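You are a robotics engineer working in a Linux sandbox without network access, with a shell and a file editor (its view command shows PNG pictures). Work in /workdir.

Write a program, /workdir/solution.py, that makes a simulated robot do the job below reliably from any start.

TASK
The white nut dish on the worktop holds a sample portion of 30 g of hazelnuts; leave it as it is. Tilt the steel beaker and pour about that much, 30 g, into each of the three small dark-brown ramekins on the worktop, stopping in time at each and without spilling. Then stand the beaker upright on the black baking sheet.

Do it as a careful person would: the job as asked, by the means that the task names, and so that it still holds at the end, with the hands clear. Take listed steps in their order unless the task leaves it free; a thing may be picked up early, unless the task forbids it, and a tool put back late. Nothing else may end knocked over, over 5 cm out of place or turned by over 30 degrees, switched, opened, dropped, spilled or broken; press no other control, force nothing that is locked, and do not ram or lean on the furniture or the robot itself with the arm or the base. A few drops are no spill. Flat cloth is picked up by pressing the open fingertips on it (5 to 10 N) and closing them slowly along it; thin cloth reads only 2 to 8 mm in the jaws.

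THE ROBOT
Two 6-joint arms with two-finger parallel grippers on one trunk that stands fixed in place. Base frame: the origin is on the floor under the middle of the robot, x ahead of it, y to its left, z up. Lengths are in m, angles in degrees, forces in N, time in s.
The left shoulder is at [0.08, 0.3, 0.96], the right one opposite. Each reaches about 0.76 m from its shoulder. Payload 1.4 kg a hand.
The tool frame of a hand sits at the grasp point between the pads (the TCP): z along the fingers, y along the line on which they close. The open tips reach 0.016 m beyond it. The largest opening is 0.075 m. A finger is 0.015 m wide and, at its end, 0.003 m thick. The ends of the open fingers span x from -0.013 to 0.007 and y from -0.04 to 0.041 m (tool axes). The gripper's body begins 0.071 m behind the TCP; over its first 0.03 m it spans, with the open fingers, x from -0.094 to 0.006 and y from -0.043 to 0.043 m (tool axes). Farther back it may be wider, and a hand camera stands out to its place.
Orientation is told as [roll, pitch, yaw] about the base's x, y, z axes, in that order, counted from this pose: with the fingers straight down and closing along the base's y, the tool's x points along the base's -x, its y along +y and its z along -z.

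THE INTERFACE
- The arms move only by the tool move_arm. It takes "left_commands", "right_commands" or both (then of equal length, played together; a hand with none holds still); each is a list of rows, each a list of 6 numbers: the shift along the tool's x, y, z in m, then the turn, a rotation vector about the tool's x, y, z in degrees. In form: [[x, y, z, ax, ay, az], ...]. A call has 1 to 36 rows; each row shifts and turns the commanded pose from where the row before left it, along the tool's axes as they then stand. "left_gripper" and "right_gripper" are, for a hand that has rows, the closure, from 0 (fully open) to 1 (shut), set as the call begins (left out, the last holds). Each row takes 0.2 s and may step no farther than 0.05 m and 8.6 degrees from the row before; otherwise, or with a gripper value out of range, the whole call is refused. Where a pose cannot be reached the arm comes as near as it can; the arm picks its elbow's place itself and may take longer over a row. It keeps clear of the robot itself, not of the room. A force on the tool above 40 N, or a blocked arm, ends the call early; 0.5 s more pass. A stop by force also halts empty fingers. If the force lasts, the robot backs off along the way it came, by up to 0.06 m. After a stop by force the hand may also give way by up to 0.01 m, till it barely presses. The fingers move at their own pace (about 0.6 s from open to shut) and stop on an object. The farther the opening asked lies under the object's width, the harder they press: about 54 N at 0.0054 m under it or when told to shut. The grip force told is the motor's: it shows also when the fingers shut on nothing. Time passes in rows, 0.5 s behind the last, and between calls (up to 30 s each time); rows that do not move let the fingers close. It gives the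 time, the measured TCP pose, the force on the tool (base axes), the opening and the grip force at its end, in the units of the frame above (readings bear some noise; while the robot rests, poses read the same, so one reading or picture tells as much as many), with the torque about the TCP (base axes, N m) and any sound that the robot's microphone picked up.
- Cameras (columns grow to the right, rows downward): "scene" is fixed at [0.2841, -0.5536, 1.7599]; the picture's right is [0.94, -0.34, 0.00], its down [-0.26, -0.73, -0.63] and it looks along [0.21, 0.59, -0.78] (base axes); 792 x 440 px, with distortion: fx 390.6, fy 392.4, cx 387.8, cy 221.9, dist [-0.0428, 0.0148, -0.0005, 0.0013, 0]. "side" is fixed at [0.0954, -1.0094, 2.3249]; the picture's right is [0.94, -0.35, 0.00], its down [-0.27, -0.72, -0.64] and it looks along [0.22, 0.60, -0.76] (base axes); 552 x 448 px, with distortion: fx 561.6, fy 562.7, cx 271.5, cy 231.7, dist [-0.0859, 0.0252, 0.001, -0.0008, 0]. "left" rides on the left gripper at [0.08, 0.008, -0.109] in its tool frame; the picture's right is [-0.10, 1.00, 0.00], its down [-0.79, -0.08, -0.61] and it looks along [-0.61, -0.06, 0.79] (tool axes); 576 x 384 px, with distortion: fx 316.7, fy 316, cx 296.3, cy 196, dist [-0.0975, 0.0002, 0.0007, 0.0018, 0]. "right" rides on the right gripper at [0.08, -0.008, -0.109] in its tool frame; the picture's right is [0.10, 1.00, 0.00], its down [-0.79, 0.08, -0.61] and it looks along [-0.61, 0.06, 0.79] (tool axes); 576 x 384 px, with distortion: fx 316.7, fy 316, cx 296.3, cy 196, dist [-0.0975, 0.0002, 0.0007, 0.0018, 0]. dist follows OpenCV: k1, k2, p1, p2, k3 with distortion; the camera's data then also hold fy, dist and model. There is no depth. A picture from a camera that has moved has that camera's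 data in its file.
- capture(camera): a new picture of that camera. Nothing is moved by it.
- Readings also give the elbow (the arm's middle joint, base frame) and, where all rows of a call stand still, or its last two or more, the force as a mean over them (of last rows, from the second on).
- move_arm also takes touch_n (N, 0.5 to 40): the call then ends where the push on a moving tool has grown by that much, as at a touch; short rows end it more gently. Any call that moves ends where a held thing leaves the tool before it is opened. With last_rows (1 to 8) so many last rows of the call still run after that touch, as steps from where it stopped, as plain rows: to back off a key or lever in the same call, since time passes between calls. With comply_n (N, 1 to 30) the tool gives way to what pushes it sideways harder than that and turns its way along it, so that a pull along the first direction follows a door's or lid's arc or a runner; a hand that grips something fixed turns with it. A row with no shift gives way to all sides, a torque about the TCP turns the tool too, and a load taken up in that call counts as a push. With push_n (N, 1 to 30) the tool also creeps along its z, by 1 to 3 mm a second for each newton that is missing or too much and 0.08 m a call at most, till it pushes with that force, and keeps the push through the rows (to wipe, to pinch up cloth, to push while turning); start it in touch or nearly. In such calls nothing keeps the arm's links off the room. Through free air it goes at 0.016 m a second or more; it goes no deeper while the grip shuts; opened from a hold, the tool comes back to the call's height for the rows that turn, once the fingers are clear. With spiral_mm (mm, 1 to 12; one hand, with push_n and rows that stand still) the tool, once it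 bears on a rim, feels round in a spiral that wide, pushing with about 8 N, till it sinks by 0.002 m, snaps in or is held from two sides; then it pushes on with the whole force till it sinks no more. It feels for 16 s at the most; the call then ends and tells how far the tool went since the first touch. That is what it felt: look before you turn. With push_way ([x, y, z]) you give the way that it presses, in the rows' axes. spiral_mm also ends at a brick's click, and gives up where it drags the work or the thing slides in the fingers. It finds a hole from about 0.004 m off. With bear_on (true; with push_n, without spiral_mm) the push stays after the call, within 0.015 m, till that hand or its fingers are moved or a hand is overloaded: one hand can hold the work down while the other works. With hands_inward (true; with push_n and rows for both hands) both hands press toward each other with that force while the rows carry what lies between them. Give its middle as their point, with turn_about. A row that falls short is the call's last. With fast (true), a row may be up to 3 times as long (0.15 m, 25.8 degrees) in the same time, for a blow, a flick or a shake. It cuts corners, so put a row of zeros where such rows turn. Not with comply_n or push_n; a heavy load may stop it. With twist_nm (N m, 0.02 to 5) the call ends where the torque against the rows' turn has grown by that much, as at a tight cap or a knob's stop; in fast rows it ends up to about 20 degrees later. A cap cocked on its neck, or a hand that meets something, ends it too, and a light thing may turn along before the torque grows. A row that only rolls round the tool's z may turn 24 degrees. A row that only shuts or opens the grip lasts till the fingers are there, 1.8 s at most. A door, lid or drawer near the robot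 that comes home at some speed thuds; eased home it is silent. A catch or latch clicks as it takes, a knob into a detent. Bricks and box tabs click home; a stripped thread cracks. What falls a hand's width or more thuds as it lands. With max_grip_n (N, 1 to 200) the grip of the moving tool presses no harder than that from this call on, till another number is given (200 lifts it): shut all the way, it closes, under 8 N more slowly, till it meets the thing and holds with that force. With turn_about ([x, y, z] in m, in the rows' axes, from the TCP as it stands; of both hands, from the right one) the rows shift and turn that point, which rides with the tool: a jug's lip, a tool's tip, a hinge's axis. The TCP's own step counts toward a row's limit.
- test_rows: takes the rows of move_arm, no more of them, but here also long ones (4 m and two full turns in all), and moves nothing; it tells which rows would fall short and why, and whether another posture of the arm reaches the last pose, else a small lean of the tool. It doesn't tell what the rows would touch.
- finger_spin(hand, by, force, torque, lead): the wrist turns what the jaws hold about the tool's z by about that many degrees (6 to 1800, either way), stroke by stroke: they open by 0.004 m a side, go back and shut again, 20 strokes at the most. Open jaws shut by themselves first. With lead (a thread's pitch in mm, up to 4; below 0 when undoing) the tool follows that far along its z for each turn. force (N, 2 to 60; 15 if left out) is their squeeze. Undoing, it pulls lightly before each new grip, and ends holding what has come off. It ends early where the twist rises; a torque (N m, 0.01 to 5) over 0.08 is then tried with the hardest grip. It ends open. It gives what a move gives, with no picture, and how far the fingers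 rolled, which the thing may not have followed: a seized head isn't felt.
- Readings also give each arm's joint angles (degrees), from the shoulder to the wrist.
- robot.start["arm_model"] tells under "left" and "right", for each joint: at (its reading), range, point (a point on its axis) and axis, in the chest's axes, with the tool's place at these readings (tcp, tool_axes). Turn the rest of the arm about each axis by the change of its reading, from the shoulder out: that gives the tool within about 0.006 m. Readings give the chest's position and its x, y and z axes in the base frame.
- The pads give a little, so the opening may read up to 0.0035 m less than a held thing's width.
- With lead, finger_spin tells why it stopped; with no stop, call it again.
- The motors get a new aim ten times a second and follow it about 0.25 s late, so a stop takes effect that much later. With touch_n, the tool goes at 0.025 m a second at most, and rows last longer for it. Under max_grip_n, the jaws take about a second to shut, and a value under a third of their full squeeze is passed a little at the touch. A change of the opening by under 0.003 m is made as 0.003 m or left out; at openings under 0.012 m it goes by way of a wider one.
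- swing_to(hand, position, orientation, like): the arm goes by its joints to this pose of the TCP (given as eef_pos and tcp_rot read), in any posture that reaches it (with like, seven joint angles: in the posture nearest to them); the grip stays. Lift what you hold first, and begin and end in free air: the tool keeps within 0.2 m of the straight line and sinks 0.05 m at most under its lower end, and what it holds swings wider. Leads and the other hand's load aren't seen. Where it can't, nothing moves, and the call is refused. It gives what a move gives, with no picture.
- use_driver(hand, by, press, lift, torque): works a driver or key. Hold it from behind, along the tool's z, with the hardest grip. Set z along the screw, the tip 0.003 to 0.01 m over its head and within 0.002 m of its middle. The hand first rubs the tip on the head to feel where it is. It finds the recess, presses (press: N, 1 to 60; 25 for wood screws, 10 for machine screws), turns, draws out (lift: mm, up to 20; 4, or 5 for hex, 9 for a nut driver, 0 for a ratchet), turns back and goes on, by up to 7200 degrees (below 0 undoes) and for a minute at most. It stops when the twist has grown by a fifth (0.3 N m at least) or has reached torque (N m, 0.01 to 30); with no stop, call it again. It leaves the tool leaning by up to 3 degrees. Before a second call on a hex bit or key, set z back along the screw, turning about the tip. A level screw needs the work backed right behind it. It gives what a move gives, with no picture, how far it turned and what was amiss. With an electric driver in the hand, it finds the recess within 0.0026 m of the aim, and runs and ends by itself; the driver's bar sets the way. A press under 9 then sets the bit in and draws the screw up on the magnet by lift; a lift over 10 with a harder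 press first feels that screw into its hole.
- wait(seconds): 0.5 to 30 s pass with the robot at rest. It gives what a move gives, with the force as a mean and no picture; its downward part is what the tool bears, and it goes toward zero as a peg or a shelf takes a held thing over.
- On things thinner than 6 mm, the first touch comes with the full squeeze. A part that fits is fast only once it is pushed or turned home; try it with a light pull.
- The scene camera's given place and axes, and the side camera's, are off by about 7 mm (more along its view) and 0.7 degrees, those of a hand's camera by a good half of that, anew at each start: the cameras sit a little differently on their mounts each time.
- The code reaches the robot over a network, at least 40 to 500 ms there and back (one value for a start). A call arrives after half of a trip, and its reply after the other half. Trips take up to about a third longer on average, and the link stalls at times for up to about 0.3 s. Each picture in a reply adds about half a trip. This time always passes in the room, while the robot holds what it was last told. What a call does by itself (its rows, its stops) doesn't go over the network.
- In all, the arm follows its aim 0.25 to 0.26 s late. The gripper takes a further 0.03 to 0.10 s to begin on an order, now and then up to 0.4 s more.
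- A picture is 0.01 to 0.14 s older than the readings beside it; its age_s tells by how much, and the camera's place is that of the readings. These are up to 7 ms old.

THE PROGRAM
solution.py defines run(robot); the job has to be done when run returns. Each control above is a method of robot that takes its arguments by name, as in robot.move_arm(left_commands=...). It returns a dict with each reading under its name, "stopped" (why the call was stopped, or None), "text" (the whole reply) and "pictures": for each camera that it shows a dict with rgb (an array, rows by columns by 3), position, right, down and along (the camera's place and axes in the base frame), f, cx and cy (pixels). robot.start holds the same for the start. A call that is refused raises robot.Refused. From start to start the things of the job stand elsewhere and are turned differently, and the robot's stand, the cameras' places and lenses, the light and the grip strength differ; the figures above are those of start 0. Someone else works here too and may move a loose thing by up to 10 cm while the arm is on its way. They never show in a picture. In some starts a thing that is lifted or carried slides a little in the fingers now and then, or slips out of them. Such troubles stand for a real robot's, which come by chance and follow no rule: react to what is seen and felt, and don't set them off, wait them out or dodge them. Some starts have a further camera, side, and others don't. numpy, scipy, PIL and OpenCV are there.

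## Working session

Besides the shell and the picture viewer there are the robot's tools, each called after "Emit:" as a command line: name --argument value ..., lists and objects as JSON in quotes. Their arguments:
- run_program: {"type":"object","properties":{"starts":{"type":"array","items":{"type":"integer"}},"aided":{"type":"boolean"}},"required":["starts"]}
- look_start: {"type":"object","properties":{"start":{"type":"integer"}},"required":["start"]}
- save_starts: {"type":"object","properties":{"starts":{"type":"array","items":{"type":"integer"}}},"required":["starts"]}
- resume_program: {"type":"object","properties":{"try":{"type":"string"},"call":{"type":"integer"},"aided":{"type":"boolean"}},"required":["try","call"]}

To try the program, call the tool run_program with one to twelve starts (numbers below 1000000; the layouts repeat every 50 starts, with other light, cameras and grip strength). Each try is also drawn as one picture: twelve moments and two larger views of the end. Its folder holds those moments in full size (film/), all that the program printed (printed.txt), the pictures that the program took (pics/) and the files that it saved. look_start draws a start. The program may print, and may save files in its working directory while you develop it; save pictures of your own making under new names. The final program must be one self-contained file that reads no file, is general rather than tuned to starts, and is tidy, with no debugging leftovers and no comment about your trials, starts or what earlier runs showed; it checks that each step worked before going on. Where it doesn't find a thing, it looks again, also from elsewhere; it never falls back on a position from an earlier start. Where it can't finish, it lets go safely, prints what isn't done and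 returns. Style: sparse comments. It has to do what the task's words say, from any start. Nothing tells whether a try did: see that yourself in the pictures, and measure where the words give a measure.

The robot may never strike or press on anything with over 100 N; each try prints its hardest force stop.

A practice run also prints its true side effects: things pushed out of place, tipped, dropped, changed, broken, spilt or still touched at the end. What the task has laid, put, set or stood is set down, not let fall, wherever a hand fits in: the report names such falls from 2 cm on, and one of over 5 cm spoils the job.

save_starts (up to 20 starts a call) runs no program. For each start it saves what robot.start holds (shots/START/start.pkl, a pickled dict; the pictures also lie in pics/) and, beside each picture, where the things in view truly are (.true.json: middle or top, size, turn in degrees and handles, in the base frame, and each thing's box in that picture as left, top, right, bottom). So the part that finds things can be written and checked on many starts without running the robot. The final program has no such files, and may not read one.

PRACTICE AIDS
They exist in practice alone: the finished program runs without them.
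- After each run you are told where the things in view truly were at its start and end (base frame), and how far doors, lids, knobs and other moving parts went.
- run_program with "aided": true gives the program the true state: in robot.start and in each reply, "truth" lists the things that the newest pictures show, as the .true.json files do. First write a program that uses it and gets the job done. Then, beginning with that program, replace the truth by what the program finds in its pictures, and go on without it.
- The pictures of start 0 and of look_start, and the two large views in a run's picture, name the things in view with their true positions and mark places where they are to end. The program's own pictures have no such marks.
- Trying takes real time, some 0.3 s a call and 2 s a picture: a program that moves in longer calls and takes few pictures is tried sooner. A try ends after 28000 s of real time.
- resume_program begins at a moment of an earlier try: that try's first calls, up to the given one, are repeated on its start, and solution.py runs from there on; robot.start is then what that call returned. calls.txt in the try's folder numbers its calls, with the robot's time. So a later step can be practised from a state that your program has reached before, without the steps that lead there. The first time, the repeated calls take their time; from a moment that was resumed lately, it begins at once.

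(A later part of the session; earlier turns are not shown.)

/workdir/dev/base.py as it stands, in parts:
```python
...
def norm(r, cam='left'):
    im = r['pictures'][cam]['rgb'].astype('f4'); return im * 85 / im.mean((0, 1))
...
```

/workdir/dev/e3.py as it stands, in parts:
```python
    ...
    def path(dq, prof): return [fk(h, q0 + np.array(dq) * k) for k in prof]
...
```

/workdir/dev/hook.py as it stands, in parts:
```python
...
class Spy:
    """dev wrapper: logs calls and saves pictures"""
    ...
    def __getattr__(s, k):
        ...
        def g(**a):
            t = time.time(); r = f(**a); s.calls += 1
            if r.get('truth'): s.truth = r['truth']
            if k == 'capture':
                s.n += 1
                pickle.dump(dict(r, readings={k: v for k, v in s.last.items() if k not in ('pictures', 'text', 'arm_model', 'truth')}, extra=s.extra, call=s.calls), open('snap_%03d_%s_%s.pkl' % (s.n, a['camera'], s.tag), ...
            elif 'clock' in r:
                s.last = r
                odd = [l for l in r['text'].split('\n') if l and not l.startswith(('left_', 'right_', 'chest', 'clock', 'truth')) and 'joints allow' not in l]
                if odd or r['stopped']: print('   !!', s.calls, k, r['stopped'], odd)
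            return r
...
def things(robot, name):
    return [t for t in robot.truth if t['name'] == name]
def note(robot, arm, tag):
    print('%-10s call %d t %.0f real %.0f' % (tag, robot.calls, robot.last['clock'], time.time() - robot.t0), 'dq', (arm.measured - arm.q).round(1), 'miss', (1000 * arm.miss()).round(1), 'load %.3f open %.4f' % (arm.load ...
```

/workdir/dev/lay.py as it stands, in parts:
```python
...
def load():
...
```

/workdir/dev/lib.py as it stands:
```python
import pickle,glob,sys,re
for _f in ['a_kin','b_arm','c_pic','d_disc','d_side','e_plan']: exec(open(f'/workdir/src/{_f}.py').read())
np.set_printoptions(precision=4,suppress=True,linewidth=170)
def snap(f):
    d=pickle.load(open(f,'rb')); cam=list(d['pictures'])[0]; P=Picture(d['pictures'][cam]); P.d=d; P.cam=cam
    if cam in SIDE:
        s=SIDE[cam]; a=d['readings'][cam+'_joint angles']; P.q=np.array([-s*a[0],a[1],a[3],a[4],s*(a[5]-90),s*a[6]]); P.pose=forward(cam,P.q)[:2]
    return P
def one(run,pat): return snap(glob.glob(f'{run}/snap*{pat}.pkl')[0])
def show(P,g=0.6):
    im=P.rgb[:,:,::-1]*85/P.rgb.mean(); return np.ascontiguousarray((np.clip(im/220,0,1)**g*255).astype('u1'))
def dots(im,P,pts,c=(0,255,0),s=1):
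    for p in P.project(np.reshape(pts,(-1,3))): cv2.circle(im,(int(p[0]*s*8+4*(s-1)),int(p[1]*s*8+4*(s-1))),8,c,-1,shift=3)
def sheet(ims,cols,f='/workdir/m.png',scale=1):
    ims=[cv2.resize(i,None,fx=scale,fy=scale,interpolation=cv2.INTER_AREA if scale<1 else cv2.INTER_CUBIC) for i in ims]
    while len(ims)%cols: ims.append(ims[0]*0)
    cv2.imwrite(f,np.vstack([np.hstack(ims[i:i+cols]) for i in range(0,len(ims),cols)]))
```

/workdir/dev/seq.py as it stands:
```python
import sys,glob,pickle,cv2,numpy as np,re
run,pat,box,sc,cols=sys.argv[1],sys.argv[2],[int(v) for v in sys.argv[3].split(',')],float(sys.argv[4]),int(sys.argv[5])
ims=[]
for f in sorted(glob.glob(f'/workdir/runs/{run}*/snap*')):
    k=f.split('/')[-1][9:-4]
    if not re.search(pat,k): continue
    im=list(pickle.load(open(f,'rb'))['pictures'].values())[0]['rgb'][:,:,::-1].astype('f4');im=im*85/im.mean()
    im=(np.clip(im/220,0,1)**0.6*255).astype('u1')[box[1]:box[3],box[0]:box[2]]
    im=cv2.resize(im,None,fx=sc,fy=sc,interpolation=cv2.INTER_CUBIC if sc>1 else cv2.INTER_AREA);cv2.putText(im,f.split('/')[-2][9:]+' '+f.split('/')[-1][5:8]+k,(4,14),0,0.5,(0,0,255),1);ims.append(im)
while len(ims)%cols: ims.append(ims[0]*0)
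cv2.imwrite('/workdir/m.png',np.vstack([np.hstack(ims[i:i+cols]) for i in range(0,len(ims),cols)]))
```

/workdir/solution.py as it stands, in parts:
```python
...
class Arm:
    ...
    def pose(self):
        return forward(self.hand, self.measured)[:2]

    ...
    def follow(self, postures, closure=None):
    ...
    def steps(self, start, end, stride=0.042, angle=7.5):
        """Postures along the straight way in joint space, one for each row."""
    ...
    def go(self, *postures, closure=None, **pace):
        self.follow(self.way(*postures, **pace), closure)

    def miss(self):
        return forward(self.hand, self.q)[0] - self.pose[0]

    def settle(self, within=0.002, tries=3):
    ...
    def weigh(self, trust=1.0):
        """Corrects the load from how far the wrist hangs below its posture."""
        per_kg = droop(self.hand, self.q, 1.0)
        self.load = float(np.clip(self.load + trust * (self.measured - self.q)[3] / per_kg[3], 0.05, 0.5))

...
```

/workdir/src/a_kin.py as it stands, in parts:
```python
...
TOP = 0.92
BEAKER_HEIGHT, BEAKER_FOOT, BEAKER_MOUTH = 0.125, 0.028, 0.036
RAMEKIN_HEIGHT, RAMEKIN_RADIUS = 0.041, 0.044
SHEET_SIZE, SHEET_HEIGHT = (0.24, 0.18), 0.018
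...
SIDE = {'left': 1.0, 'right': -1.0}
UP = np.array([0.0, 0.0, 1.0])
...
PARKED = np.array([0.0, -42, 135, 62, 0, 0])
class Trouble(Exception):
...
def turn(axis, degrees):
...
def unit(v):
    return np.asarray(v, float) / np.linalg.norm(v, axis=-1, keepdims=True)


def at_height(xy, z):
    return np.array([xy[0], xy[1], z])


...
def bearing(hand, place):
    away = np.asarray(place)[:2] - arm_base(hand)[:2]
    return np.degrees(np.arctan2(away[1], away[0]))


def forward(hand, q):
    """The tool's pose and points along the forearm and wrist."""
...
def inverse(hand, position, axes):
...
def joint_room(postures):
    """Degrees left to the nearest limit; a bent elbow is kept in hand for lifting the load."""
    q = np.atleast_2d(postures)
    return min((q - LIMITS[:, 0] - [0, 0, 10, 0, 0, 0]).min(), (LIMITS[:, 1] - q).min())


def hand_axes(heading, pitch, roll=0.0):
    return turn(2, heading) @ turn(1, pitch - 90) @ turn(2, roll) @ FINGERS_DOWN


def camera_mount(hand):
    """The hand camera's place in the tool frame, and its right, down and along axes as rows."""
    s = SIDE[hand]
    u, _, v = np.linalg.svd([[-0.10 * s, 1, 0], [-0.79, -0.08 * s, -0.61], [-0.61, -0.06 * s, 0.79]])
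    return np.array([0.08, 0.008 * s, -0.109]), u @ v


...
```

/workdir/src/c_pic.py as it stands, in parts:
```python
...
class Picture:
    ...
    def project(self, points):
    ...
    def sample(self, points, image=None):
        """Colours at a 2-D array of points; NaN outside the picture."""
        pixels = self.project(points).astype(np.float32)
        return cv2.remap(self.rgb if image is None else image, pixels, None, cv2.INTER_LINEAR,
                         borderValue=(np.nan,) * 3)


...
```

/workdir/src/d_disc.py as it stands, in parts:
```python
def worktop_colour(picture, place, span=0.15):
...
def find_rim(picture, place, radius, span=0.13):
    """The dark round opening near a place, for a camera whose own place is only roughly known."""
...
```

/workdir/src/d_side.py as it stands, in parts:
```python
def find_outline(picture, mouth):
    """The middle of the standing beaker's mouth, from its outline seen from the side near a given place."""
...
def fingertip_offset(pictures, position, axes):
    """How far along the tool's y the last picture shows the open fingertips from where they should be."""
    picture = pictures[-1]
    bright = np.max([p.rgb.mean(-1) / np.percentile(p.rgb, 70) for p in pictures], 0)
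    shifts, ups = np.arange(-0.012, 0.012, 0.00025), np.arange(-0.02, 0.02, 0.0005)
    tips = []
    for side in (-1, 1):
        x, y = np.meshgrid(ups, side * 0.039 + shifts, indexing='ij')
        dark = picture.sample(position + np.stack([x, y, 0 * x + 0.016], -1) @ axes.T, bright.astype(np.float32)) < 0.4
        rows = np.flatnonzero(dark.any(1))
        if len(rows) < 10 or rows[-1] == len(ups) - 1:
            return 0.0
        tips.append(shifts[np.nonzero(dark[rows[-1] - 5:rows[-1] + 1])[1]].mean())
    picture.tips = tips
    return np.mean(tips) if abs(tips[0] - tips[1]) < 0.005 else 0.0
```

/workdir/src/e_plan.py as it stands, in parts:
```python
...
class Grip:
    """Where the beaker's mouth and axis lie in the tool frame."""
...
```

View /workdir/m.png

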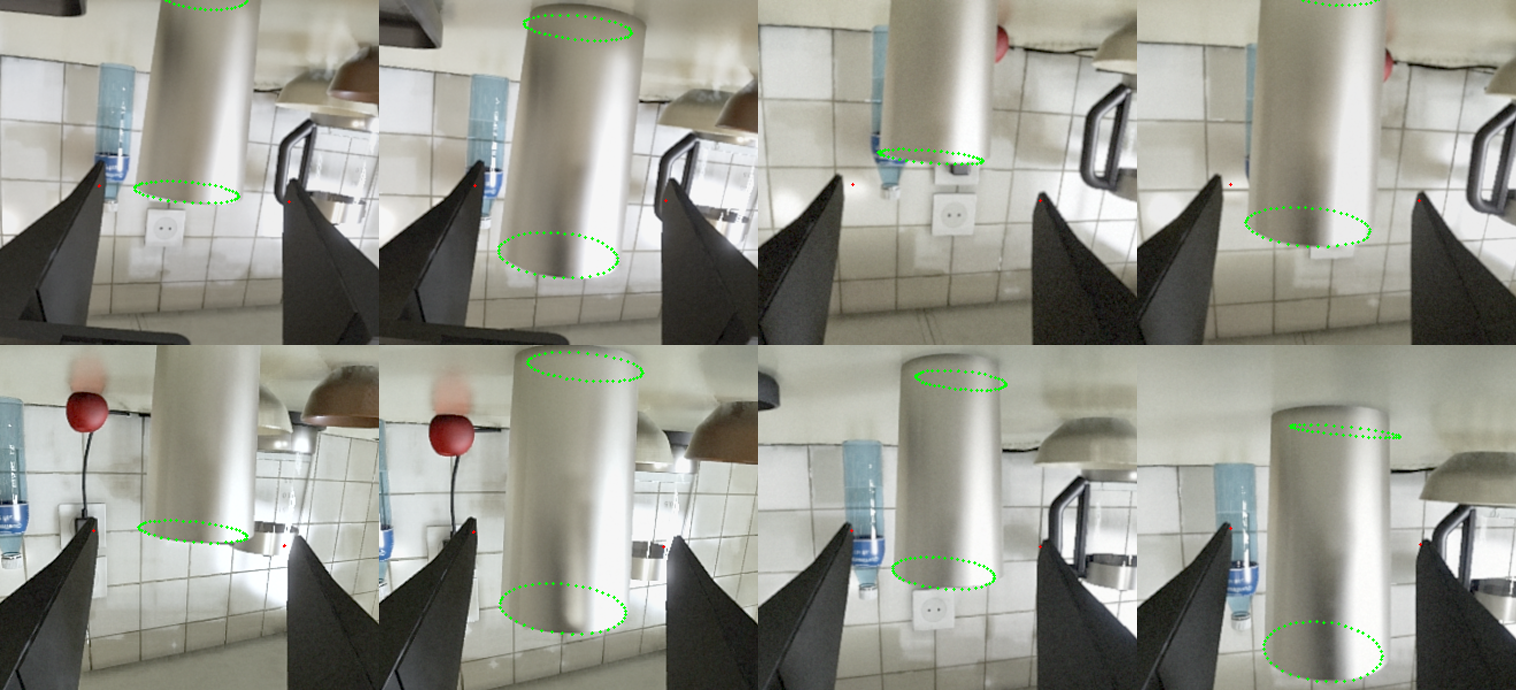

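```bash
cd /workdir && python - <<'E'
exec(open('/workdir/dev/lib.py').read())
print(forward('left',PARKED))
# view options
for pitch,roll,d,rx,ry in [(22,75,.22,.66,-.2),(22,90,.22,.66,-.2),(30,85,.22,.66,-.2),(35,85,.22,.66,-.2),(45,85,.22,.66,-.2),(35,85,.19,.66,-.2),(30,85,.2,.68,-.3),(30,85,.2,.7,-.1),(40,90,.18,.7,-.3)]:
    eye,cam=camera_mount('right'); R=hand_axes(0,pitch,roll); ray=unit(np.array([rx,ry,1])@cam); w=R@ray
    tcp=-R@(eye+d*ray); g=Grip(20,.09); ax=R@g.axis; mouth=tcp+R@g.mouth
    low=min((mouth-ax*t)[2]-(.036-.064*t)*np.sqrt(1-ax[2]**2) for t in (0,.125))
    rr=[r for r in np.arange(.3,.85,.005) if joint_room(q:=inverse('right',np.array([.06+r,-.3,.961])+tcp,R))>0]
    print(pitch,roll,d,'elev %.0f'%np.degrees(np.arcsin(-w[2])),'tilt %.0f'%np.degrees(np.arccos(ax[2])),'tcp',tcp,'low %.3f'%low,'reach',rr[0],rr[-1])
E
python - <<'E'
exec(open('/workdir/dev/lib.py').read())
for run in sorted(glob.glob('/workdir/runs/013*')):
    st=pickle.load(open('/workdir/shots/%s/start.pkl'%run.split('start')[1],'rb'))
    S=Picture(st['pictures']['right']); Lk=one(run,'look')
    for tag in('far','pre'):
        P=one(run,tag); fingertip_offset([S,Lk,P],*P.pose); print(run[-6:],tag,np.array(getattr(P,'tips',0)))
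E
```

```text
(array([0.2128, 0.3   , 0.9669]), array([[-0.9063,  0.    ,  0.4226],
       [ 0.    ,  1.    ,  0.    ],
       [-0.4226,  0.    , -0.9063]]), array([[0.0288, 0.3   , 1.2097],
       [0.09  , 0.3   , 1.2065],
       [0.1512, 0.3   , 1.2033],
       [0.2277, 0.3   , 1.1573]]))
22 75 0.22 elev 46 tilt 69 tcp [-0.0084 -0.0209  0.1302] low 0.072 reach 0.3 0.7000000000000004
22 90 0.22 elev 55 tilt 83 tcp [-0.0079  0.0103  0.1315] low 0.092 reach 0.3 0.7100000000000004
30 85 0.22 elev 58 tilt 76 tcp [ 0.0107 -0.0001  0.1317] low 0.083 reach 0.3 0.6550000000000002
35 85 0.22 elev 62 tilt 75 tcp [ 0.0222 -0.0001  0.1303] low 0.080 reach 0.3 0.6250000000000002
45 85 0.22 elev 67 tilt 73 tcp [ 0.0444 -0.0001  0.1245] low 0.071 reach 0.3 0.5550000000000002
35 85 0.19 elev 62 tilt 75 tcp [0.0312 0.0109 0.1039] low 0.053 reach 0.3 0.6300000000000003
30 85 0.2 elev 60 tilt 76 tcp [0.0132 0.0218 0.118 ] low 0.069 reach 0.3 0.6600000000000004
30 85 0.2 elev 58 tilt 76 tcp [ 0.0309 -0.005   0.1141] low 0.065 reach 0.3 0.6450000000000002
40 90 0.18 elev 71 tilt 77 tcp [0.0388 0.0367 0.094 ] low 0.047 reach 0.3 0.6050000000000002
start3 far [ 0.0011 -0.0002]
start3 pre [0.0021 0.0005]
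start4 far [-0.0059  0.0006]
start4 pre [-0.0057  0.0007]
start6 far [-0.0003  0.0065]
start6 pre [-0.0006  0.0057]
start7 far [-0.0026  0.0024]
start7 pre [-0.0025  0.0023]
```

```bash
cd /workdir && sed -i 's/abs(tips\[0\] - tips\[1\]) < 0.005/abs(tips[0] - tips[1]) < 0.011/; /picture.tips = tips/d; /picture.note = /d' src/d_side.py && cat > src/e_plan.py <<'E'


# Planning.

POURING_GRIP = (19.0, 0.09)
FETCHING_GRIPS = [(15.0, 0.095), (10.0, 0.103), (5.0, 0.11)]
STANDOFF = 0.065
LIP_ABOVE_RIM, LIP_BEFORE_MIDDLE = 0.032, 0.012
LOOKING_TILT = 78.0


class Sheet:
    def __init__(self, middle, yaw):
        self.middle, self.yaw = np.array(middle[:2], float), yaw

    def gap(self, points):
        """How far points lie outside the sheet's outline; negative inside."""
        over = np.abs((np.asarray(points)[..., :2] - self.middle) @ turn(2, self.yaw)[:2, :2]) - np.array(SHEET_SIZE) / 2
        return np.linalg.norm(np.maximum(over, 0), axis=-1) + np.minimum(over.max(-1), 0)


class Grip:
    """Where the beaker's mouth and axis lie in the tool frame."""

    def __init__(self, pose, mouth):
        self.axis = unit(pose[1].T @ UP * [1, 0, 1])
        self.mouth = pose[1].T @ (mouth - pose[0]) * [1, 0, 1]
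        self.pitch = np.degrees(np.arcsin(-self.axis[2]))

    def roll_for(self, pitch, tilt):
        g, p = np.radians([self.pitch, pitch])
        return np.degrees(np.arccos((np.cos(np.radians(tilt)) - np.sin(g) * np.sin(p)) / (np.cos(g) * np.cos(p))))

    def upright(self, hand, foot, heading):
        axes = hand_axes(heading, self.pitch)
        return inverse(hand, foot + BEAKER_HEIGHT * UP - axes @ self.mouth, axes)


def looking_posture(hand, target, pitch, roll):
    """Rolls the hand so that its camera looks down at the target, past the fingers and what they hold."""
    eye, camera = camera_mount(hand)
    ray = unit(np.array([-SIDE[hand] * 0.66, -0.2, 1]) @ camera)
    for lower in range(0, 20, 2):
        axes = hand_axes(bearing(hand, target), pitch - lower, -SIDE[hand] * roll)
        q = inverse(hand, target - axes @ (eye + 0.22 * ray), axes)
        if joint_room(q) > 0:
            break
    return q


def pouring_posture(hand, grip, rim, slant, pitch, tilt):
    axes = hand_axes(bearing(hand, rim) + SIDE[hand] * slant, pitch, -SIDE[hand] * grip.roll_for(pitch, tilt))
    axis = axes @ grip.axis
    lip = rim + LIP_ABOVE_RIM * UP - LIP_BEFORE_MIDDLE * unit(axis * [1, 1, 0])
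    return inverse(hand, lip + BEAKER_MOUTH * unit(UP - axis[2] * axis) - axes @ grip.mouth, axes)


def pouring_stance(hand, grip, rim, tilts):
    """The slant and pitch of the hand that leave the joints most room over these tilts, and that room."""
    def room(stance):
        return joint_room([pouring_posture(hand, grip, rim, *stance, tilt) for tilt in tilts])

    best = max(itertools.product(range(0, 51, 5), (6, 10, 14)),
               key=lambda stance: min(room(stance), 4) - 0.03 * abs(stance[0] - 15) - 0.1 * abs(stance[1] - 10))
    return best, room(best)


def approach(hand, place, grip, ramekins, sheet):
    """The heading on which the camera, which hangs low behind the fingers, has most room; and that room."""
    pitch, height = grip

    def room(heading):
        axes = hand_axes(heading, pitch)
        way = at_height(place, TOP + height) - np.outer([0, 0.035, 0.07], axes[:, 2])
        low = way + axes @ [0.084, 0, -0.117] - 0.018 * UP
        beside = np.linalg.norm(low[:, None, :2] - np.array(ramekins)[:, :2], axis=-1).min(1) - RAMEKIN_RADIUS
        return min(np.maximum(0.6 * (beside - 0.02), low[:, 2] - TOP - RAMEKIN_HEIGHT).min(),
                   np.maximum(0.6 * (sheet.gap(low) - 0.02), low[:, 2] - TOP - SHEET_HEIGHT).min(),
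                   0.005 * (joint_room([inverse(hand, point, axes) for point in way]) + 1), 0.025)

    straight = bearing(hand, place)
    best = max(straight + np.arange(-45, 46, 7.5), key=lambda heading: room(heading) - 1e-4 * abs(heading - straight))
    return best, room(best)
E
cat > src/f_hand.py <<'E'


# Skills.

class Hand(Arm):
    def __init__(self, robot, hand):
        super().__init__(robot, hand)
        self.grip, self.rise = None, 0.0
        self.empty_views = [Picture(robot.start['pictures'][hand])]

    def park(self):
        self.go(READY, PARKED, closure=0.0)

    def see_beaker(self, place):
        mouth = at_height(place, TOP + BEAKER_HEIGHT + self.rise)
        self.go(looking_posture(self.hand, mouth, 15, 90), closure=0.0)
        self.empty_views[1:] = [self.picture()]
        rim = find_rim(self.empty_views[-1], mouth, BEAKER_MOUTH - 0.002)
        if rim is None:
            raise Trouble('the beaker is not where it was seen')
        return rim.place

    def pick(self, mouth, heading, grip):
        pitch, height = grip
        axes = hand_axes(heading, pitch)

        def before(back, up=0.0):
            return inverse(self.hand, mouth + (height - BEAKER_HEIGHT + up) * UP - back * axes[:, 2], axes)

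        self.go(before(0.11, 0.075), before(0.1, 0.01))
        self.go(before(STANDOFF), stride=0.02)
        self.settle()
        picture = self.picture()
        mouth = find_outline(picture, mouth)
        if mouth is None:
            self.go(before(0.11, 0.075))
            raise Trouble('the beaker is not in front of the fingers')
        mouth = mouth - fingertip_offset(self.empty_views + [picture], *self.pose) * self.pose[1][:, 1]
        self.go(before(STANDOFF - 0.01))
        self.settle(0.0015)
        self.go(before(0), stride=0.02)
        self.settle(0.003, 1)
        self.rise = mouth[2] - TOP - BEAKER_HEIGHT
        self.grip = Grip(self.pose, mouth)
        self.follow([self.q] * 3, closure=1.0)
        if not 0.055 < self.opening < 0.073:
            raise Trouble('the fingers did not close on the beaker')
        self.load = 0.27
        self.go(before(0.005, 0.04), before(0.02, 0.08), stride=0.025)
        self.weigh()

    def put(self, place, heading):
        def above(height):
            return self.grip.upright(self.hand, at_height(place, TOP + self.rise + height), heading)

        self.go(above(0.08))
        self.go(above(0.025), stride=0.025)
        self.weigh(0.5)
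        for depth in (0.015, 0.03, 0.045):
            self.go(above(-depth), stride=0.008)
            if -self.miss()[2] > 0.009:
                break
        floor = -depth - self.miss()[2]
        self.load = 0.1
        self.go(above(floor - 0.002))
        self.load = 0.0
        self.follow([self.q] * 3, closure=0.0)
        self.grip = None
        position, axes, _ = forward(self.hand, self.q)
        self.go(inverse(self.hand, position - 0.07 * axes[:, 2], axes), stride=0.02)
        self.go(inverse(self.hand, position - 0.1 * axes[:, 2] + 0.08 * UP, axes))

    def see_ramekin(self, rim):
        self.go(looking_posture(self.hand, rim, 20, self.grip.roll_for(20, LOOKING_TILT)))
        self.weigh(0.4)
        return find_rim(self.picture(), rim, RAMEKIN_RADIUS)

    def dose(self, rim, stance, tilt):
        """Tips the beaker up to this tilt and straight back, then returns to where the hand was."""
        peak = pouring_posture(self.hand, self.grip, rim, *stance, tilt)
        half, ready = (peak + [0, 0, 0, 0, 0, SIDE[self.hand] * back] for back in (8, 16))
        self.follow(self.way(ready) + [ready, half, peak, half] + self.steps(half, ready, angle=9) + self.steps(ready, self.q))
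E
sed -i 's/^PARKED = .*/PARKED, READY = np.array([0.0, -42, 135, 62, 0, 0]), np.array([0.0, -25, 100, 45, 0, 0])/' src/a_kin.py
cat > dev/dump.py <<'E'
def dump_beaker(robot, A):
    s = SIDE[A.hand]
    q = inverse(A.hand, np.array([.42, .3 * s, 1.16]), hand_axes(0, 10, -s * 60)); A.go(q)
    q = np.array([s * 75, 0, 70, 60, 0, -s * 60.]); A.go(q)
    q = np.array([s * 75, 0, 70, 20, s * 75, -s * 114.]); A.go(q); robot.wait(seconds=6)
    print('dump tilt', np.degrees(np.arccos((A.pose[1] @ A.grip.axis)[2])), A.pose[0])
def dump_ramekin(robot, A, place):
    """pinches the near wall and turns the ramekin over above the floor"""
    h = A.hand; s = SIDE[h]; rim = at_height(place, TOP + RAMEKIN_HEIGHT + A.rise)
    A.go(looking_posture(h, rim, 25, 85), closure=0.55); robot.tag = 'grab'
    r = find_rim(A.picture(), rim, RAMEKIN_RADIUS); rim = r.place; hd = bearing(h, rim)
    R = hand_axes(hd, 50); wall = rim + 0.04 * R[:, 1] * s - 0.008 * UP
    A.go(inverse(h, wall + .1 * UP, R), inverse(h, wall + .04 * UP, R)); A.settle(); A.go(inverse(h, wall, R), stride=.015); A.follow([A.q] * 3, closure=1.0)
    print('ramekin grip', A.opening); A.load = .15
    A.go(inverse(h, wall + .14 * UP, R), stride=.03)
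    A.go(inverse(h, np.array([.42, .3 * s, 1.14]), hand_axes(0, 50)))
    A.go(inverse(h, np.array([.06, .72 * s, 1.14]), hand_axes(90 * s, 50)))
    A.go(np.array([s * 90, -10, 50, -30, 0, 0.])); robot.wait(seconds=4)
    print('ramekin tilt', np.degrees(np.arccos((A.pose[1] @ R.T @ UP)[2])), A.opening)
E
cat > dev/g1.py <<'E'
def run(robot):
    robot = Spy(robot); L, A = Hand(robot, 'left'), Hand(robot, 'right')
    L.go(PARKED); A.go(PARKED); robot.tag = 'park'; robot.capture(camera='scene')
    b = np.array(things(robot, 'steel beaker')[0]['centre']); rams = [np.array(t['centre']) for t in things(robot, 'ramekin')]
    S = things(robot, 'small baking sheet')[0]; sheet = Sheet(S['centre'], S['yaw'])
    A.go(READY); robot.tag = 'look'; mouth = A.see_beaker(b); hd, room = approach('right', b, POURING_GRIP, rams, sheet)
    robot.tag = 'pre'; A.pick(mouth, hd, POURING_GRIP); note(robot, A, 'lift'); print(hd - bearing('right', b), room, A.grip.mouth, A.grip.pitch, A.rise)
    c = min(rams, key=lambda c: c[1]); rim = at_height(c, .961 + A.rise)
    robot.tag = 'find'; rim = A.see_ramekin(rim).place
    robot.tag = 'empty'; r = A.see_ramekin(rim); print(c, rim, r.place, r.quality); rim = r.place; A.picture()
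    stance, room = pouring_stance('right', A.grip, rim, (80, 112)); print(stance, room)
    for tilt in [86, 89, 92] + list(range(94, 105)):
        A.dose(rim, stance, tilt); robot.tag = 't%d' % tilt; A.picture()
    hd, room = approach('right', sheet.middle, POURING_GRIP, rams, Sheet([0, 0], 0))
    A.put(sheet.middle, hd); note(robot, A, 'put')
    dump_ramekin(robot, A, rim)
E
sed -i "s/not l.startswith((/not l.startswith(('left joints allow', 'right joints allow', /; s/ and 'joints allow' not in l//" dev/hook.py; sed -i 's/joints allow not//' dev/hook.py
cat > dev/mk.sh <<'E'
#!/bin/bash
cd /workdir; cat src/[a-f]_*.py "$@" > solution.py; python -c "exec(open('solution.py').read())" && echo built
E
chmod +x dev/mk.sh; dev/mk.sh dev/hook.py dev/dump.py dev/g1.py; grep -n 'odd =' dev/hook.py; grep -n "joints allow" runs/013_start7/printed.txt | head -2
python - <<'E'
exec(open('/workdir/solution.py').read())
g=Grip((np.zeros(3),hand_axes(0,19)),np.array([0,0,.035]))
for h in SIDE:
    s=SIDE[h]; p,R,_=forward(h,np.array([s * 75, 0, 70, 20, s * 75, -s * 114.])); print(p,np.degrees(np.arccos((R@g.axis)[2])))
    p,R,_=forward(h,np.array([s * 75, 0, 70, 60, 0, -s * 60.])); print(p,np.degrees(np.arccos((R@g.axis)[2])))
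    p,R,_=forward(h,np.array([s * 90, -10, 50, -30, 0, 0.])); print(p,np.degrees(np.arccos((R@hand_axes(0,50).T@UP)[2])))
    print(inverse(h, np.array([.06, .72 * s, 1.14]), hand_axes(90 * s, 50)))
E
```

```text
built
19:                odd = [l for l in r['text'].split('\n') if l and not l.startswith(('left joints allow', 'right joints allow', 'left_', 'right_', 'chest', 'clock', 'truth'))]
1:   !! 1 move_arm None ["left hand out of reach, approached as far as the arm can: row 4 (row 4: the arm would meet the robot's body; short by 0.003 m and 1.0 degrees)", "left joints allow a turn about the tool's z of: [110.0, -110.0]"]
2:   !! 2 move_arm None ["right joints allow a turn about the tool's z of: [110.0, -110.0]"]
[-0.0255  0.6417  1.3821] 112.61748560986176
[0.1266 0.6959 1.1929] 55.150288834709066
[0.06   0.4707 1.6752] 129.99999999999997
[90.     14.8252 55.9974 69.1774 -0.     -0.    ]
[-0.0255 -0.6417  1.3821] 112.61748560986176
[ 0.1266 -0.6959  1.1929] 55.150288834709066
[ 0.06   -0.4707  1.6752] 129.99999999999997
[-90.      14.8252  55.9974  69.1774   0.      -0.    ]
```

```bash
cd /workdir && sed -i 's/\[s \* 90, -10, 50, -30, 0, 0.\]/[s * 90, 20, 40, -55, 0, 0.]/' dev/dump.py && dev/mk.sh dev/hook.py dev/dump.py dev/g1.py
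```

```text
built
```

Emit:
run_program --starts '[0,3,4,7]' --aided true

```text
start 0: the program ran to its end; ended at 145 s after 71 calls; force stops 0; side effects: ramekin tipped; spilled 67 ml or g; ramekin was pushed out of place; ramekin is still touched; something was spilt; picture: runs/014_start0/film.png
truly, at the start (base frame, m): steel beaker middle [0.697, -0.036, 0.983], turned 83.0 degrees; ramekin middle [0.523, 0.042, 0.941], turned 62.0 degrees; ramekin middle [0.478, 0.288, 0.941], turned -143.0 degrees; ramekin middle [0.646, 0.105, 0.941], turned 174.0 degrees; small baking sheet middle [0.643, -0.268, 0.929], turned 164.0 degrees; bowl cupboard drawer middle [0.649, 0.3, 0.792], slid to 0.0 (shut 0.0, open 0.41); food box cupboard drawer middle [0.65, -0.215, 0.793], slid to 0.0 (shut 0.0, open 0.41)
truly, at the end (base frame, m): steel beaker middle [0.637, -0.269, 0.987], turned 84.0 degrees; ramekin middle [0.089, -0.664, 1.636], turned 78.0 degrees; ramekin middle [0.478, 0.288, 0.941], turned -143.0 degrees; ramekin middle [0.646, 0.105, 0.941], turned 174.0 degrees; small baking sheet middle [0.643, -0.268, 0.929], turned 164.0 degrees
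truly, parts that move: bowl cupboard drawer slides from 0 (shut) to 410 (open) mm: 0 at the start, 0 to 0 on the way, 0 at the end; food box cupboard drawer slides from 0 (shut) to 410 (open) mm: 0 at the start, 0 to 0 on the way, 0 at the end; switch turns from 0 (shut) to 14 (open) degrees: 0 at the start, 0 to 0 on the way, 0 at the end; lid turns from 0 (shut) to 82 (open) degrees: -0 at the start, -0 to -0 on the way, -0 at the end
   !! 1 move_arm None ["left hand out of reach, approached as far as the arm can: row 4 (row 4: the arm would meet the robot's body; short by 0.006 m and 2.0 degrees)"]
lift       call 20 t 33 real 82 dq [-0.   0.1  3.3  0.1  0.1 -0. ] miss [ 0.3  0.1 26.8] load 0.279 open 0.0686
-7.5 0.025 [-0.0356  0.     -0.013 ] 19.17332995225471 0.006979920597584566
[0.523 0.042 0.941] [0.5321 0.0436 0.9634] [0.5338 0.0414 0.9627] 1.0
(20, 10) 4.07083729617591
put        call 60 t 112 real 405 dq [-0.4  0.   0.8 -0.8  0.4 -0.1] miss [-0.5  2.5  3.5] load 0.000 open 0.0749
ramekin grip 0.0066
ramekin tilt 136.40563262054386 0.0062

start 3: the program ran to its end; ended at 147 s after 71 calls; force stops 0; side effects: ramekin tipped; spilled 43 ml or g; ramekin was pushed out of place; ramekin is still touched; something was spilt; picture: runs/014_start3/film.png
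truly, at the start (base frame, m): steel beaker middle [0.581, -0.151, 0.983], turned 46.0 degrees; ramekin middle [0.47, -0.025, 0.941], turned -176.0 degrees; ramekin middle [0.523, 0.204, 0.941], turned 3.0 degrees; ramekin middle [0.617, 0.026, 0.941], turned -174.0 degrees; small baking sheet middle [0.563, -0.347, 0.93], turned 94.0 degrees; food box cupboard drawer middle [0.6, -0.265, 0.793], slid to 0.0 (shut 0.0, open 0.41); bowl cupboard drawer middle [0.599, 0.25, 0.792], slid to 0.0 (shut 0.0, open 0.41)
truly, at the end (base frame, m): steel beaker middle [0.559, -0.347, 0.988], turned 58.0 degrees; ramekin middle [0.094, -0.668, 1.635], turned -44.0 degrees; ramekin middle [0.523, 0.204, 0.941], turned 3.0 degrees; ramekin middle [0.617, 0.026, 0.941], turned -174.0 degrees; small baking sheet middle [0.563, -0.347, 0.93], turned 94.0 degrees; bowl cupboard drawer middle [0.599, 0.25, 0.792], slid to 0.0 (shut 0.0, open 0.41)
truly, parts that move: food box cupboard drawer slides from 0 (shut) to 410 (open) mm: 0 at the start, 0 to 0 on the way, 0 at the end; bowl cupboard drawer slides from 0 (shut) to 410 (open) mm: 0 at the start, 0 to 0 on the way, 0 at the end
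   !! 1 move_arm None ["left hand out of reach, approached as far as the arm can: row 4 (row 4: the arm would meet the robot's body; short by 0.003 m and 1.0 degrees)"]
   !! 2 move_arm None ["right hand out of reach, approached as far as the arm can: row 4 (row 4: the arm would meet the robot's body; short by 0.004 m and 1.0 degrees)"]
lift       call 18 t 31 real 76 dq [-0.1 -0.1  0.6 -0.6  0.   0.1] miss [-0.2  1.5  1.7] load 0.220 open 0.0676
-7.5 0.025 [-0.0308  0.     -0.0116] 18.839444162715417 0.007832466860579257
[ 0.47  -0.025  0.941] [ 0.4757 -0.0218  0.9628] [ 0.4776 -0.0238  0.9621] 1.0
(20, 10) 4.755180118035369
put        call 58 t 112 real 395 dq [-0.1 -0.4  0.2 -0.2 -0.1  0.1] miss [ 1.3  0.7 -1.5] load 0.000 open 0.0751
ramekin grip 0.0061
ramekin tilt 136.49497532461913 0.0055

start 4: the program ran to its end; ended at 112 s after 68 calls; force stops 0; side effects: ramekin tipped; spilled 56 ml or g; ramekin was pushed out of place; ramekin is still touched; something was spilt; picture: runs/014_start4/film.png
truly, at the start (base frame, m): steel beaker middle [0.675, -0.162, 0.983], turned 36.0 degrees; ramekin middle [0.427, -0.043, 0.941], turned -33.0 degrees; ramekin middle [0.476, 0.164, 0.941], turned -169.0 degrees; ramekin middle [0.619, 0.039, 0.941], turned 24.0 degrees; small baking sheet middle [0.463, -0.284, 0.929], turned 110.0 degrees; bowl cupboard drawer middle [0.599, 0.25, 0.792], slid to 0.0 (shut 0.0, open 0.41); front right hob knob middle [0.391, 0.66, 0.805], turned to -0.0 degrees (shut 0.0, open 240.0)
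truly, at the end (base frame, m): steel beaker middle [0.456, -0.283, 0.987], turned 25.0 degrees; ramekin middle [0.084, -0.659, 1.641], turned 155.0 degrees; ramekin middle [0.476, 0.164, 0.941], turned -169.0 degrees; ramekin middle [0.619, 0.039, 0.941], turned 24.0 degrees; small baking sheet middle [0.463, -0.284, 0.929], turned 110.0 degrees; bowl cupboard drawer middle [0.599, 0.25, 0.792], slid to 0.0 (shut 0.0, open 0.41); front right hob knob middle [0.391, 0.66, 0.805], turned to -0.0 degrees (shut 0.0, open 240.0)
truly, parts that move: bowl cupboard drawer slides from 0 (shut) to 410 (open) mm: 0 at the start, 0 to 0 on the way, 0 at the end; front right hob knob turns from 0 (shut) to 240 (open) degrees: -0 at the start, -0 to -0 on the way, -0 at the end; food box cupboard drawer slides from 0 (shut) to 410 (open) mm: 0 at the start, 0 to 0 on the way, 0 at the end; switch turns from 0 (shut) to 14 (open) degrees: 0 at the start, 0 to 0 on the way, 0 at the end
lift       call 17 t 23 real 52 dq [-0.3  0.4 -0.6  1.1 -0.1  0.4] miss [-0.4  3.8  2.6] load 0.360 open 0.0640
0.0 0.012667913721144636 [-0.0345  0.     -0.012 ] 19.29867939277441 -0.011289125637779507
[ 0.427 -0.043  0.941] [ 0.4351 -0.0571  0.9558] [ 0.4355 -0.0588  0.9546] 0.9166666666666666
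(20, 10) 4.8537967405766125
put        call 57 t 84 real 322 dq [-0.7 -0.4 -0.5  0.4  0.7 -0.1] miss [ 1.5  1.6 -4.5] load 0.000 open 0.0750
ramekin grip 0.0055
ramekin tilt 136.0070062191358 0.0053

start 7: the program ran to its end; ended at 128 s after 71 calls; force stops 0; side effects: ramekin tipped; spilled 6 ml or g; ramekin was pushed out of place; ramekin is still touched; something was spilt; picture: runs/014_start7/film.png
truly, at the start (base frame, m): steel beaker middle [0.638, -0.162, 0.983], turned 59.0 degrees; ramekin middle [0.461, -0.113, 0.941], turned -96.0 degrees; ramekin middle [0.469, 0.078, 0.941], turned 161.0 degrees; ramekin middle [0.622, 0.03, 0.941], turned 116.0 degrees; small baking sheet middle [0.612, -0.393, 0.93], turned -153.0 degrees; food box cupboard drawer middle [0.6, -0.315, 0.793], slid to 0.0 (shut 0.0, open 0.41); bowl cupboard drawer middle [0.599, 0.2, 0.792], slid to 0.0 (shut 0.0, open 0.41); front right hob knob middle [0.391, 0.61, 0.805], turned to -0.0 degrees (shut 0.0, open 240.0)
truly, at the end (base frame, m): steel beaker middle [0.615, -0.385, 0.988], turned 41.0 degrees; ramekin middle [0.102, -0.707, 1.635], turned -136.0 degrees; ramekin middle [0.469, 0.078, 0.941], turned 161.0 degrees; ramekin middle [0.622, 0.03, 0.941], turned 116.0 degrees; small baking sheet middle [0.612, -0.393, 0.93], turned -153.0 degrees; front right hob knob middle [0.391, 0.61, 0.805], turned to -0.0 degrees (shut 0.0, open 240.0); bowl cupboard drawer middle [0.599, 0.2, 0.792], slid to 0.0 (shut 0.0, open 0.41)
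truly, parts that move: food box cupboard drawer slides from 0 (shut) to 410 (open) mm: 0 at the start, 0 to 0 on the way, 0 at the end; bowl cupboard drawer slides from 0 (shut) to 410 (open) mm: 0 at the start, 0 to 0 on the way, 0 at the end; front right hob knob turns from 0 (shut) to 240 (open) degrees: -0 at the start, -0 to -0 on the way, -0 at the end; switch turns from 0 (shut) to 14 (open) degrees: 0 at the start, 0 to 0 on the way, 0 at the end
   !! 1 move_arm None ["left hand out of reach, approached as far as the arm can: row 4 (row 4: the arm would meet the robot's body; short by 0.003 m and 1.0 degrees)"]
lift       call 18 t 27 real 66 dq [-0.1  0.1  0.2  0.1  0.1 -0. ] miss [-0.2  1.3  3.4] load 0.276 open 0.0686
7.500000000000002 0.025 [-0.0335 -0.     -0.0126] 18.949070572858236 0.026931461536380596
[ 0.461 -0.113  0.941] [ 0.468  -0.111   0.9905] [ 0.4697 -0.1129  0.9888] 0.9722222222222222
(20, 10) 4.975266435921782
put        call 58 t 97 real 372 dq [-0.1  0.6 -0.3 -0.4  0.6 -0.4] miss [-3.2 -0.4  0.2] load 0.000 open 0.0749
ramekin grip 0.0031
ramekin tilt 135.29927386289665 0.0023
```

```bash
cd /workdir && cat > dev/t2.py <<'E'
exec(open('/workdir/dev/lib.py').read())
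ims=[]
for run in sorted(glob.glob('runs/'+sys.argv[1]+'*')):
    row=[]; place=None
    for f in sorted(glob.glob(run+'/snap*')):
        if not re.search(sys.argv[2],f): continue
        P=snap(f)
        if place is None:
            ray=unit(np.array([.66,-.2,1])@P.axes); place=P.eye+.22*ray
        r=find_rim(P,place,RAMEKIN_RADIUS); place=r.place
        # upright virtual camera
        d=unit(place-P.eye); a=unit(np.cross(d,UP)); b=np.cross(d,a); n=int(sys.argv[3])
        u,v=np.meshgrid(np.linspace(-.048,.048,n),np.linspace(-.04,.04,int(n*.83)))
        im=np.nan_to_num(P.sample(place+u[...,None]*a+v[...,None]*b))/worktop_colour(P,place)
        im=np.ascontiguousarray((np.clip(im/.8,0,1)**.55*255).astype('u1')[...,::-1]); cv2.putText(im,f.split('_')[-1][:-4],(2,12),0,.45,(255,0,0),1); ims.append(im)
sheet(ims,int(sys.argv[4]))
E
python dev/t2.py 014_start[03] '_t(89|9[2-9]|10)' 220 7 && echo ok
```

```text
ok
```

View /workdir/m.png

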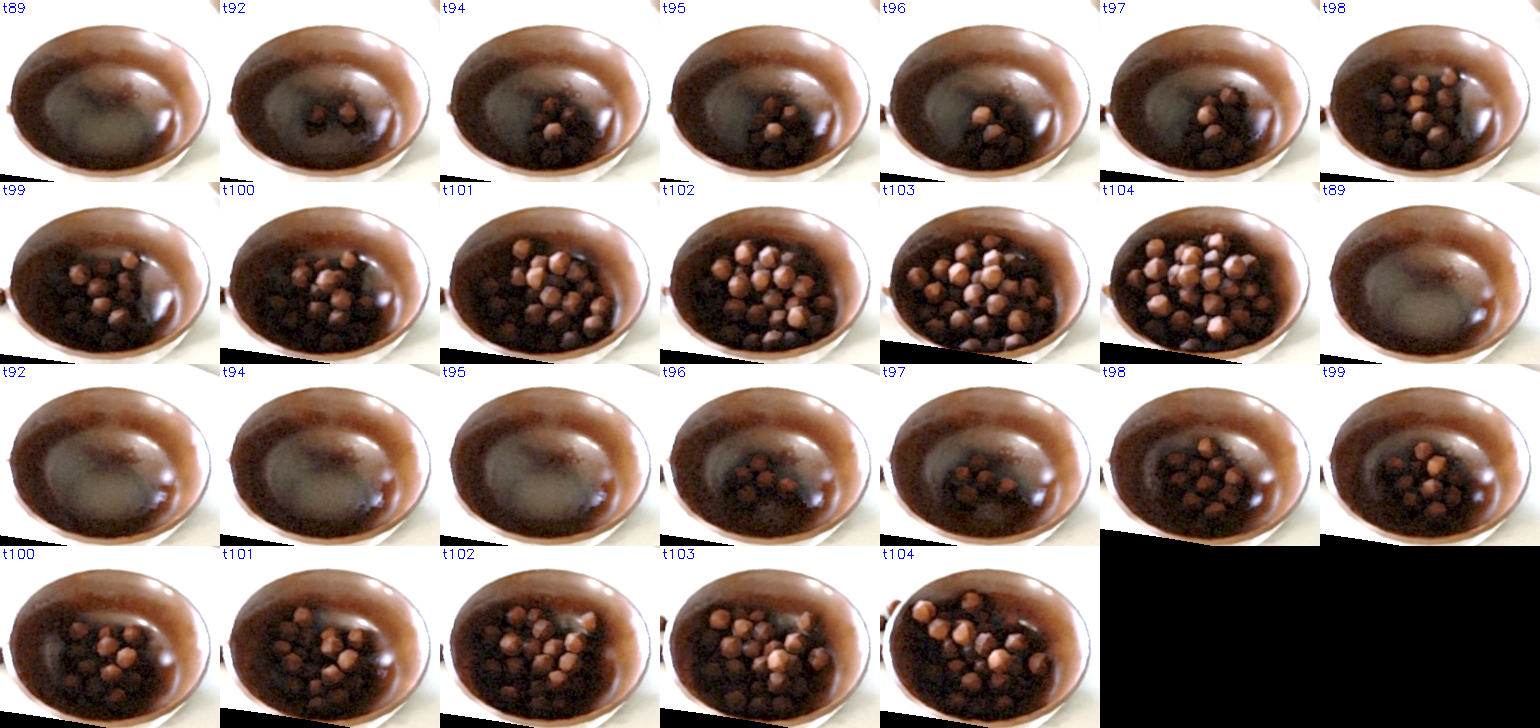

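```bash
cd /workdir && python dev/t2.py 014_start[47] '_t(89|9[2-9]|10)' 200 7 && echo ok
```

```text
ok
```

View /workdir/m.png

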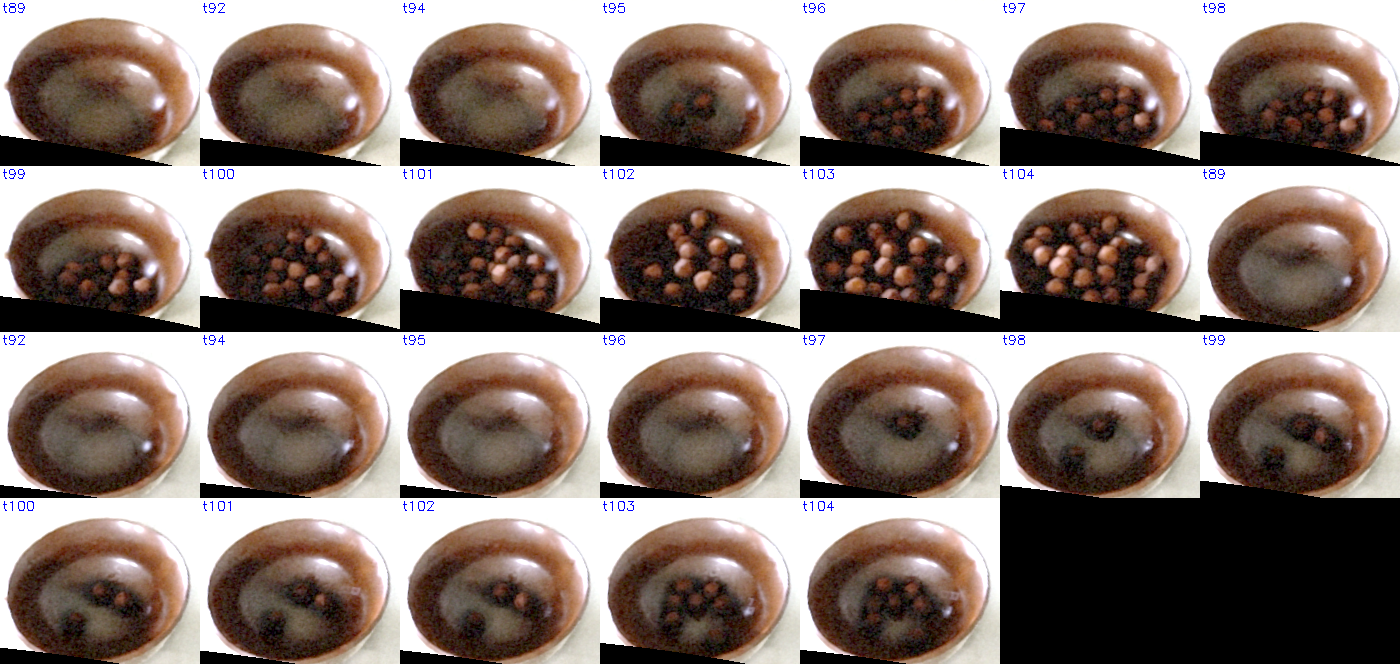

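```bash
cd /workdir && cat > dev/t3.py <<'E'
exec(open('/workdir/dev/lib.py').read())
sys.path.insert(0,'dev'); from lay import load
rows=[]
for s,L in load().items():
  for h in SIDE:
    st=L['st']; P=Picture(st['pictures'][h]); sg=SIDE[h]; a=st[h+'_joint angles']; q=np.array([-sg*a[0],a[1],a[3],a[4],sg*(a[5]-90),sg*a[6]]); p,R,_=forward(h,q)
    eye=R.T@(P.eye-p); C=P.axes@R; e0,C0=camera_mount(h); rv=Rotation.from_matrix(C0@C.T).as_rotvec(degrees=True)
    xs=np.linspace(0,1.3,600); px=P.project(P.eye+np.stack([-sg*xs,0*xs-.2,0*xs+1],1)@P.axes)[:,0]; edge=xs[(px>0)&(px<P.rgb.shape[1]-1)].max()
    rows.append([*P.rgb.shape[:2],*P.focal,*P.middle,P.dist[0],*(1000*(eye-e0)),*rv,edge])
    if s in(0,3,4,7) and h=='right': print(s,np.round(rows[-1],2))
rows=np.array(rows)
for k in (0,1): print(list(SIDE)[k]); print(np.percentile(rows[k::2],[0,10,50,90,100],axis=0).round(2))
E
python dev/t3.py; python dev/seq.py 014 '_t104' 0,0,576,384 0.65 4
```

```text
0 [384.   576.   316.7  316.   296.3  196.    -0.1   -1.01  -0.98  -1.07  -0.11  -0.12   0.15   0.97]
3 [384.   576.   316.7  316.   296.3  196.    -0.1   -1.36  -0.24  -1.02  -0.18  -0.06   0.14   0.97]
4 [384.   576.   316.7  316.   296.3  196.    -0.1    1.25   1.19  -0.81  -0.01  -0.17   0.17   0.97]
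7 [384.   576.   316.7  316.   296.3  196.    -0.1    0.81   0.8   -0.83  -0.06  -0.07   0.05   0.97]
left
[[384.   576.   316.7  316.   296.3  196.    -0.1   -0.55  -0.59  -0.29  -0.28  -0.08  -0.28   1.06]
 [384.   576.   316.7  316.   296.3  196.    -0.1   -0.16  -0.4   -0.15  -0.17  -0.02  -0.19   1.06]
 [384.   576.   316.7  316.   296.3  196.    -0.1    0.08  -0.14   0.06  -0.07   0.05  -0.11   1.06]
 [384.   576.   316.7  316.   296.3  196.    -0.1    0.32   0.1    0.25  -0.01   0.1   -0.06   1.06]
 [384.   576.   316.7  316.   296.3  196.    -0.1    0.59   0.31   1.56   0.08   0.19   0.02   1.06]]
right
[[384.   576.   316.7  316.   296.3  196.    -0.1   -1.62  -1.4   -1.11  -0.21  -0.2   -0.02   0.97]
 [384.   576.   316.7  316.   296.3  196.    -0.1   -1.19  -1.19  -1.07  -0.18  -0.13   0.06   0.97]
 [384.   576.   316.7  316.   296.3  196.    -0.1    0.07  -0.08  -0.91  -0.09  -0.05   0.12   0.97]
 [384.   576.   316.7  316.   296.3  196.    -0.1    1.3    1.23  -0.6    0.01   0.04   0.19   0.97]
 [384.   576.   316.7  316.   296.3  196.    -0.1    1.6    1.54  -0.29   0.06   0.1    0.24   0.97]]
```

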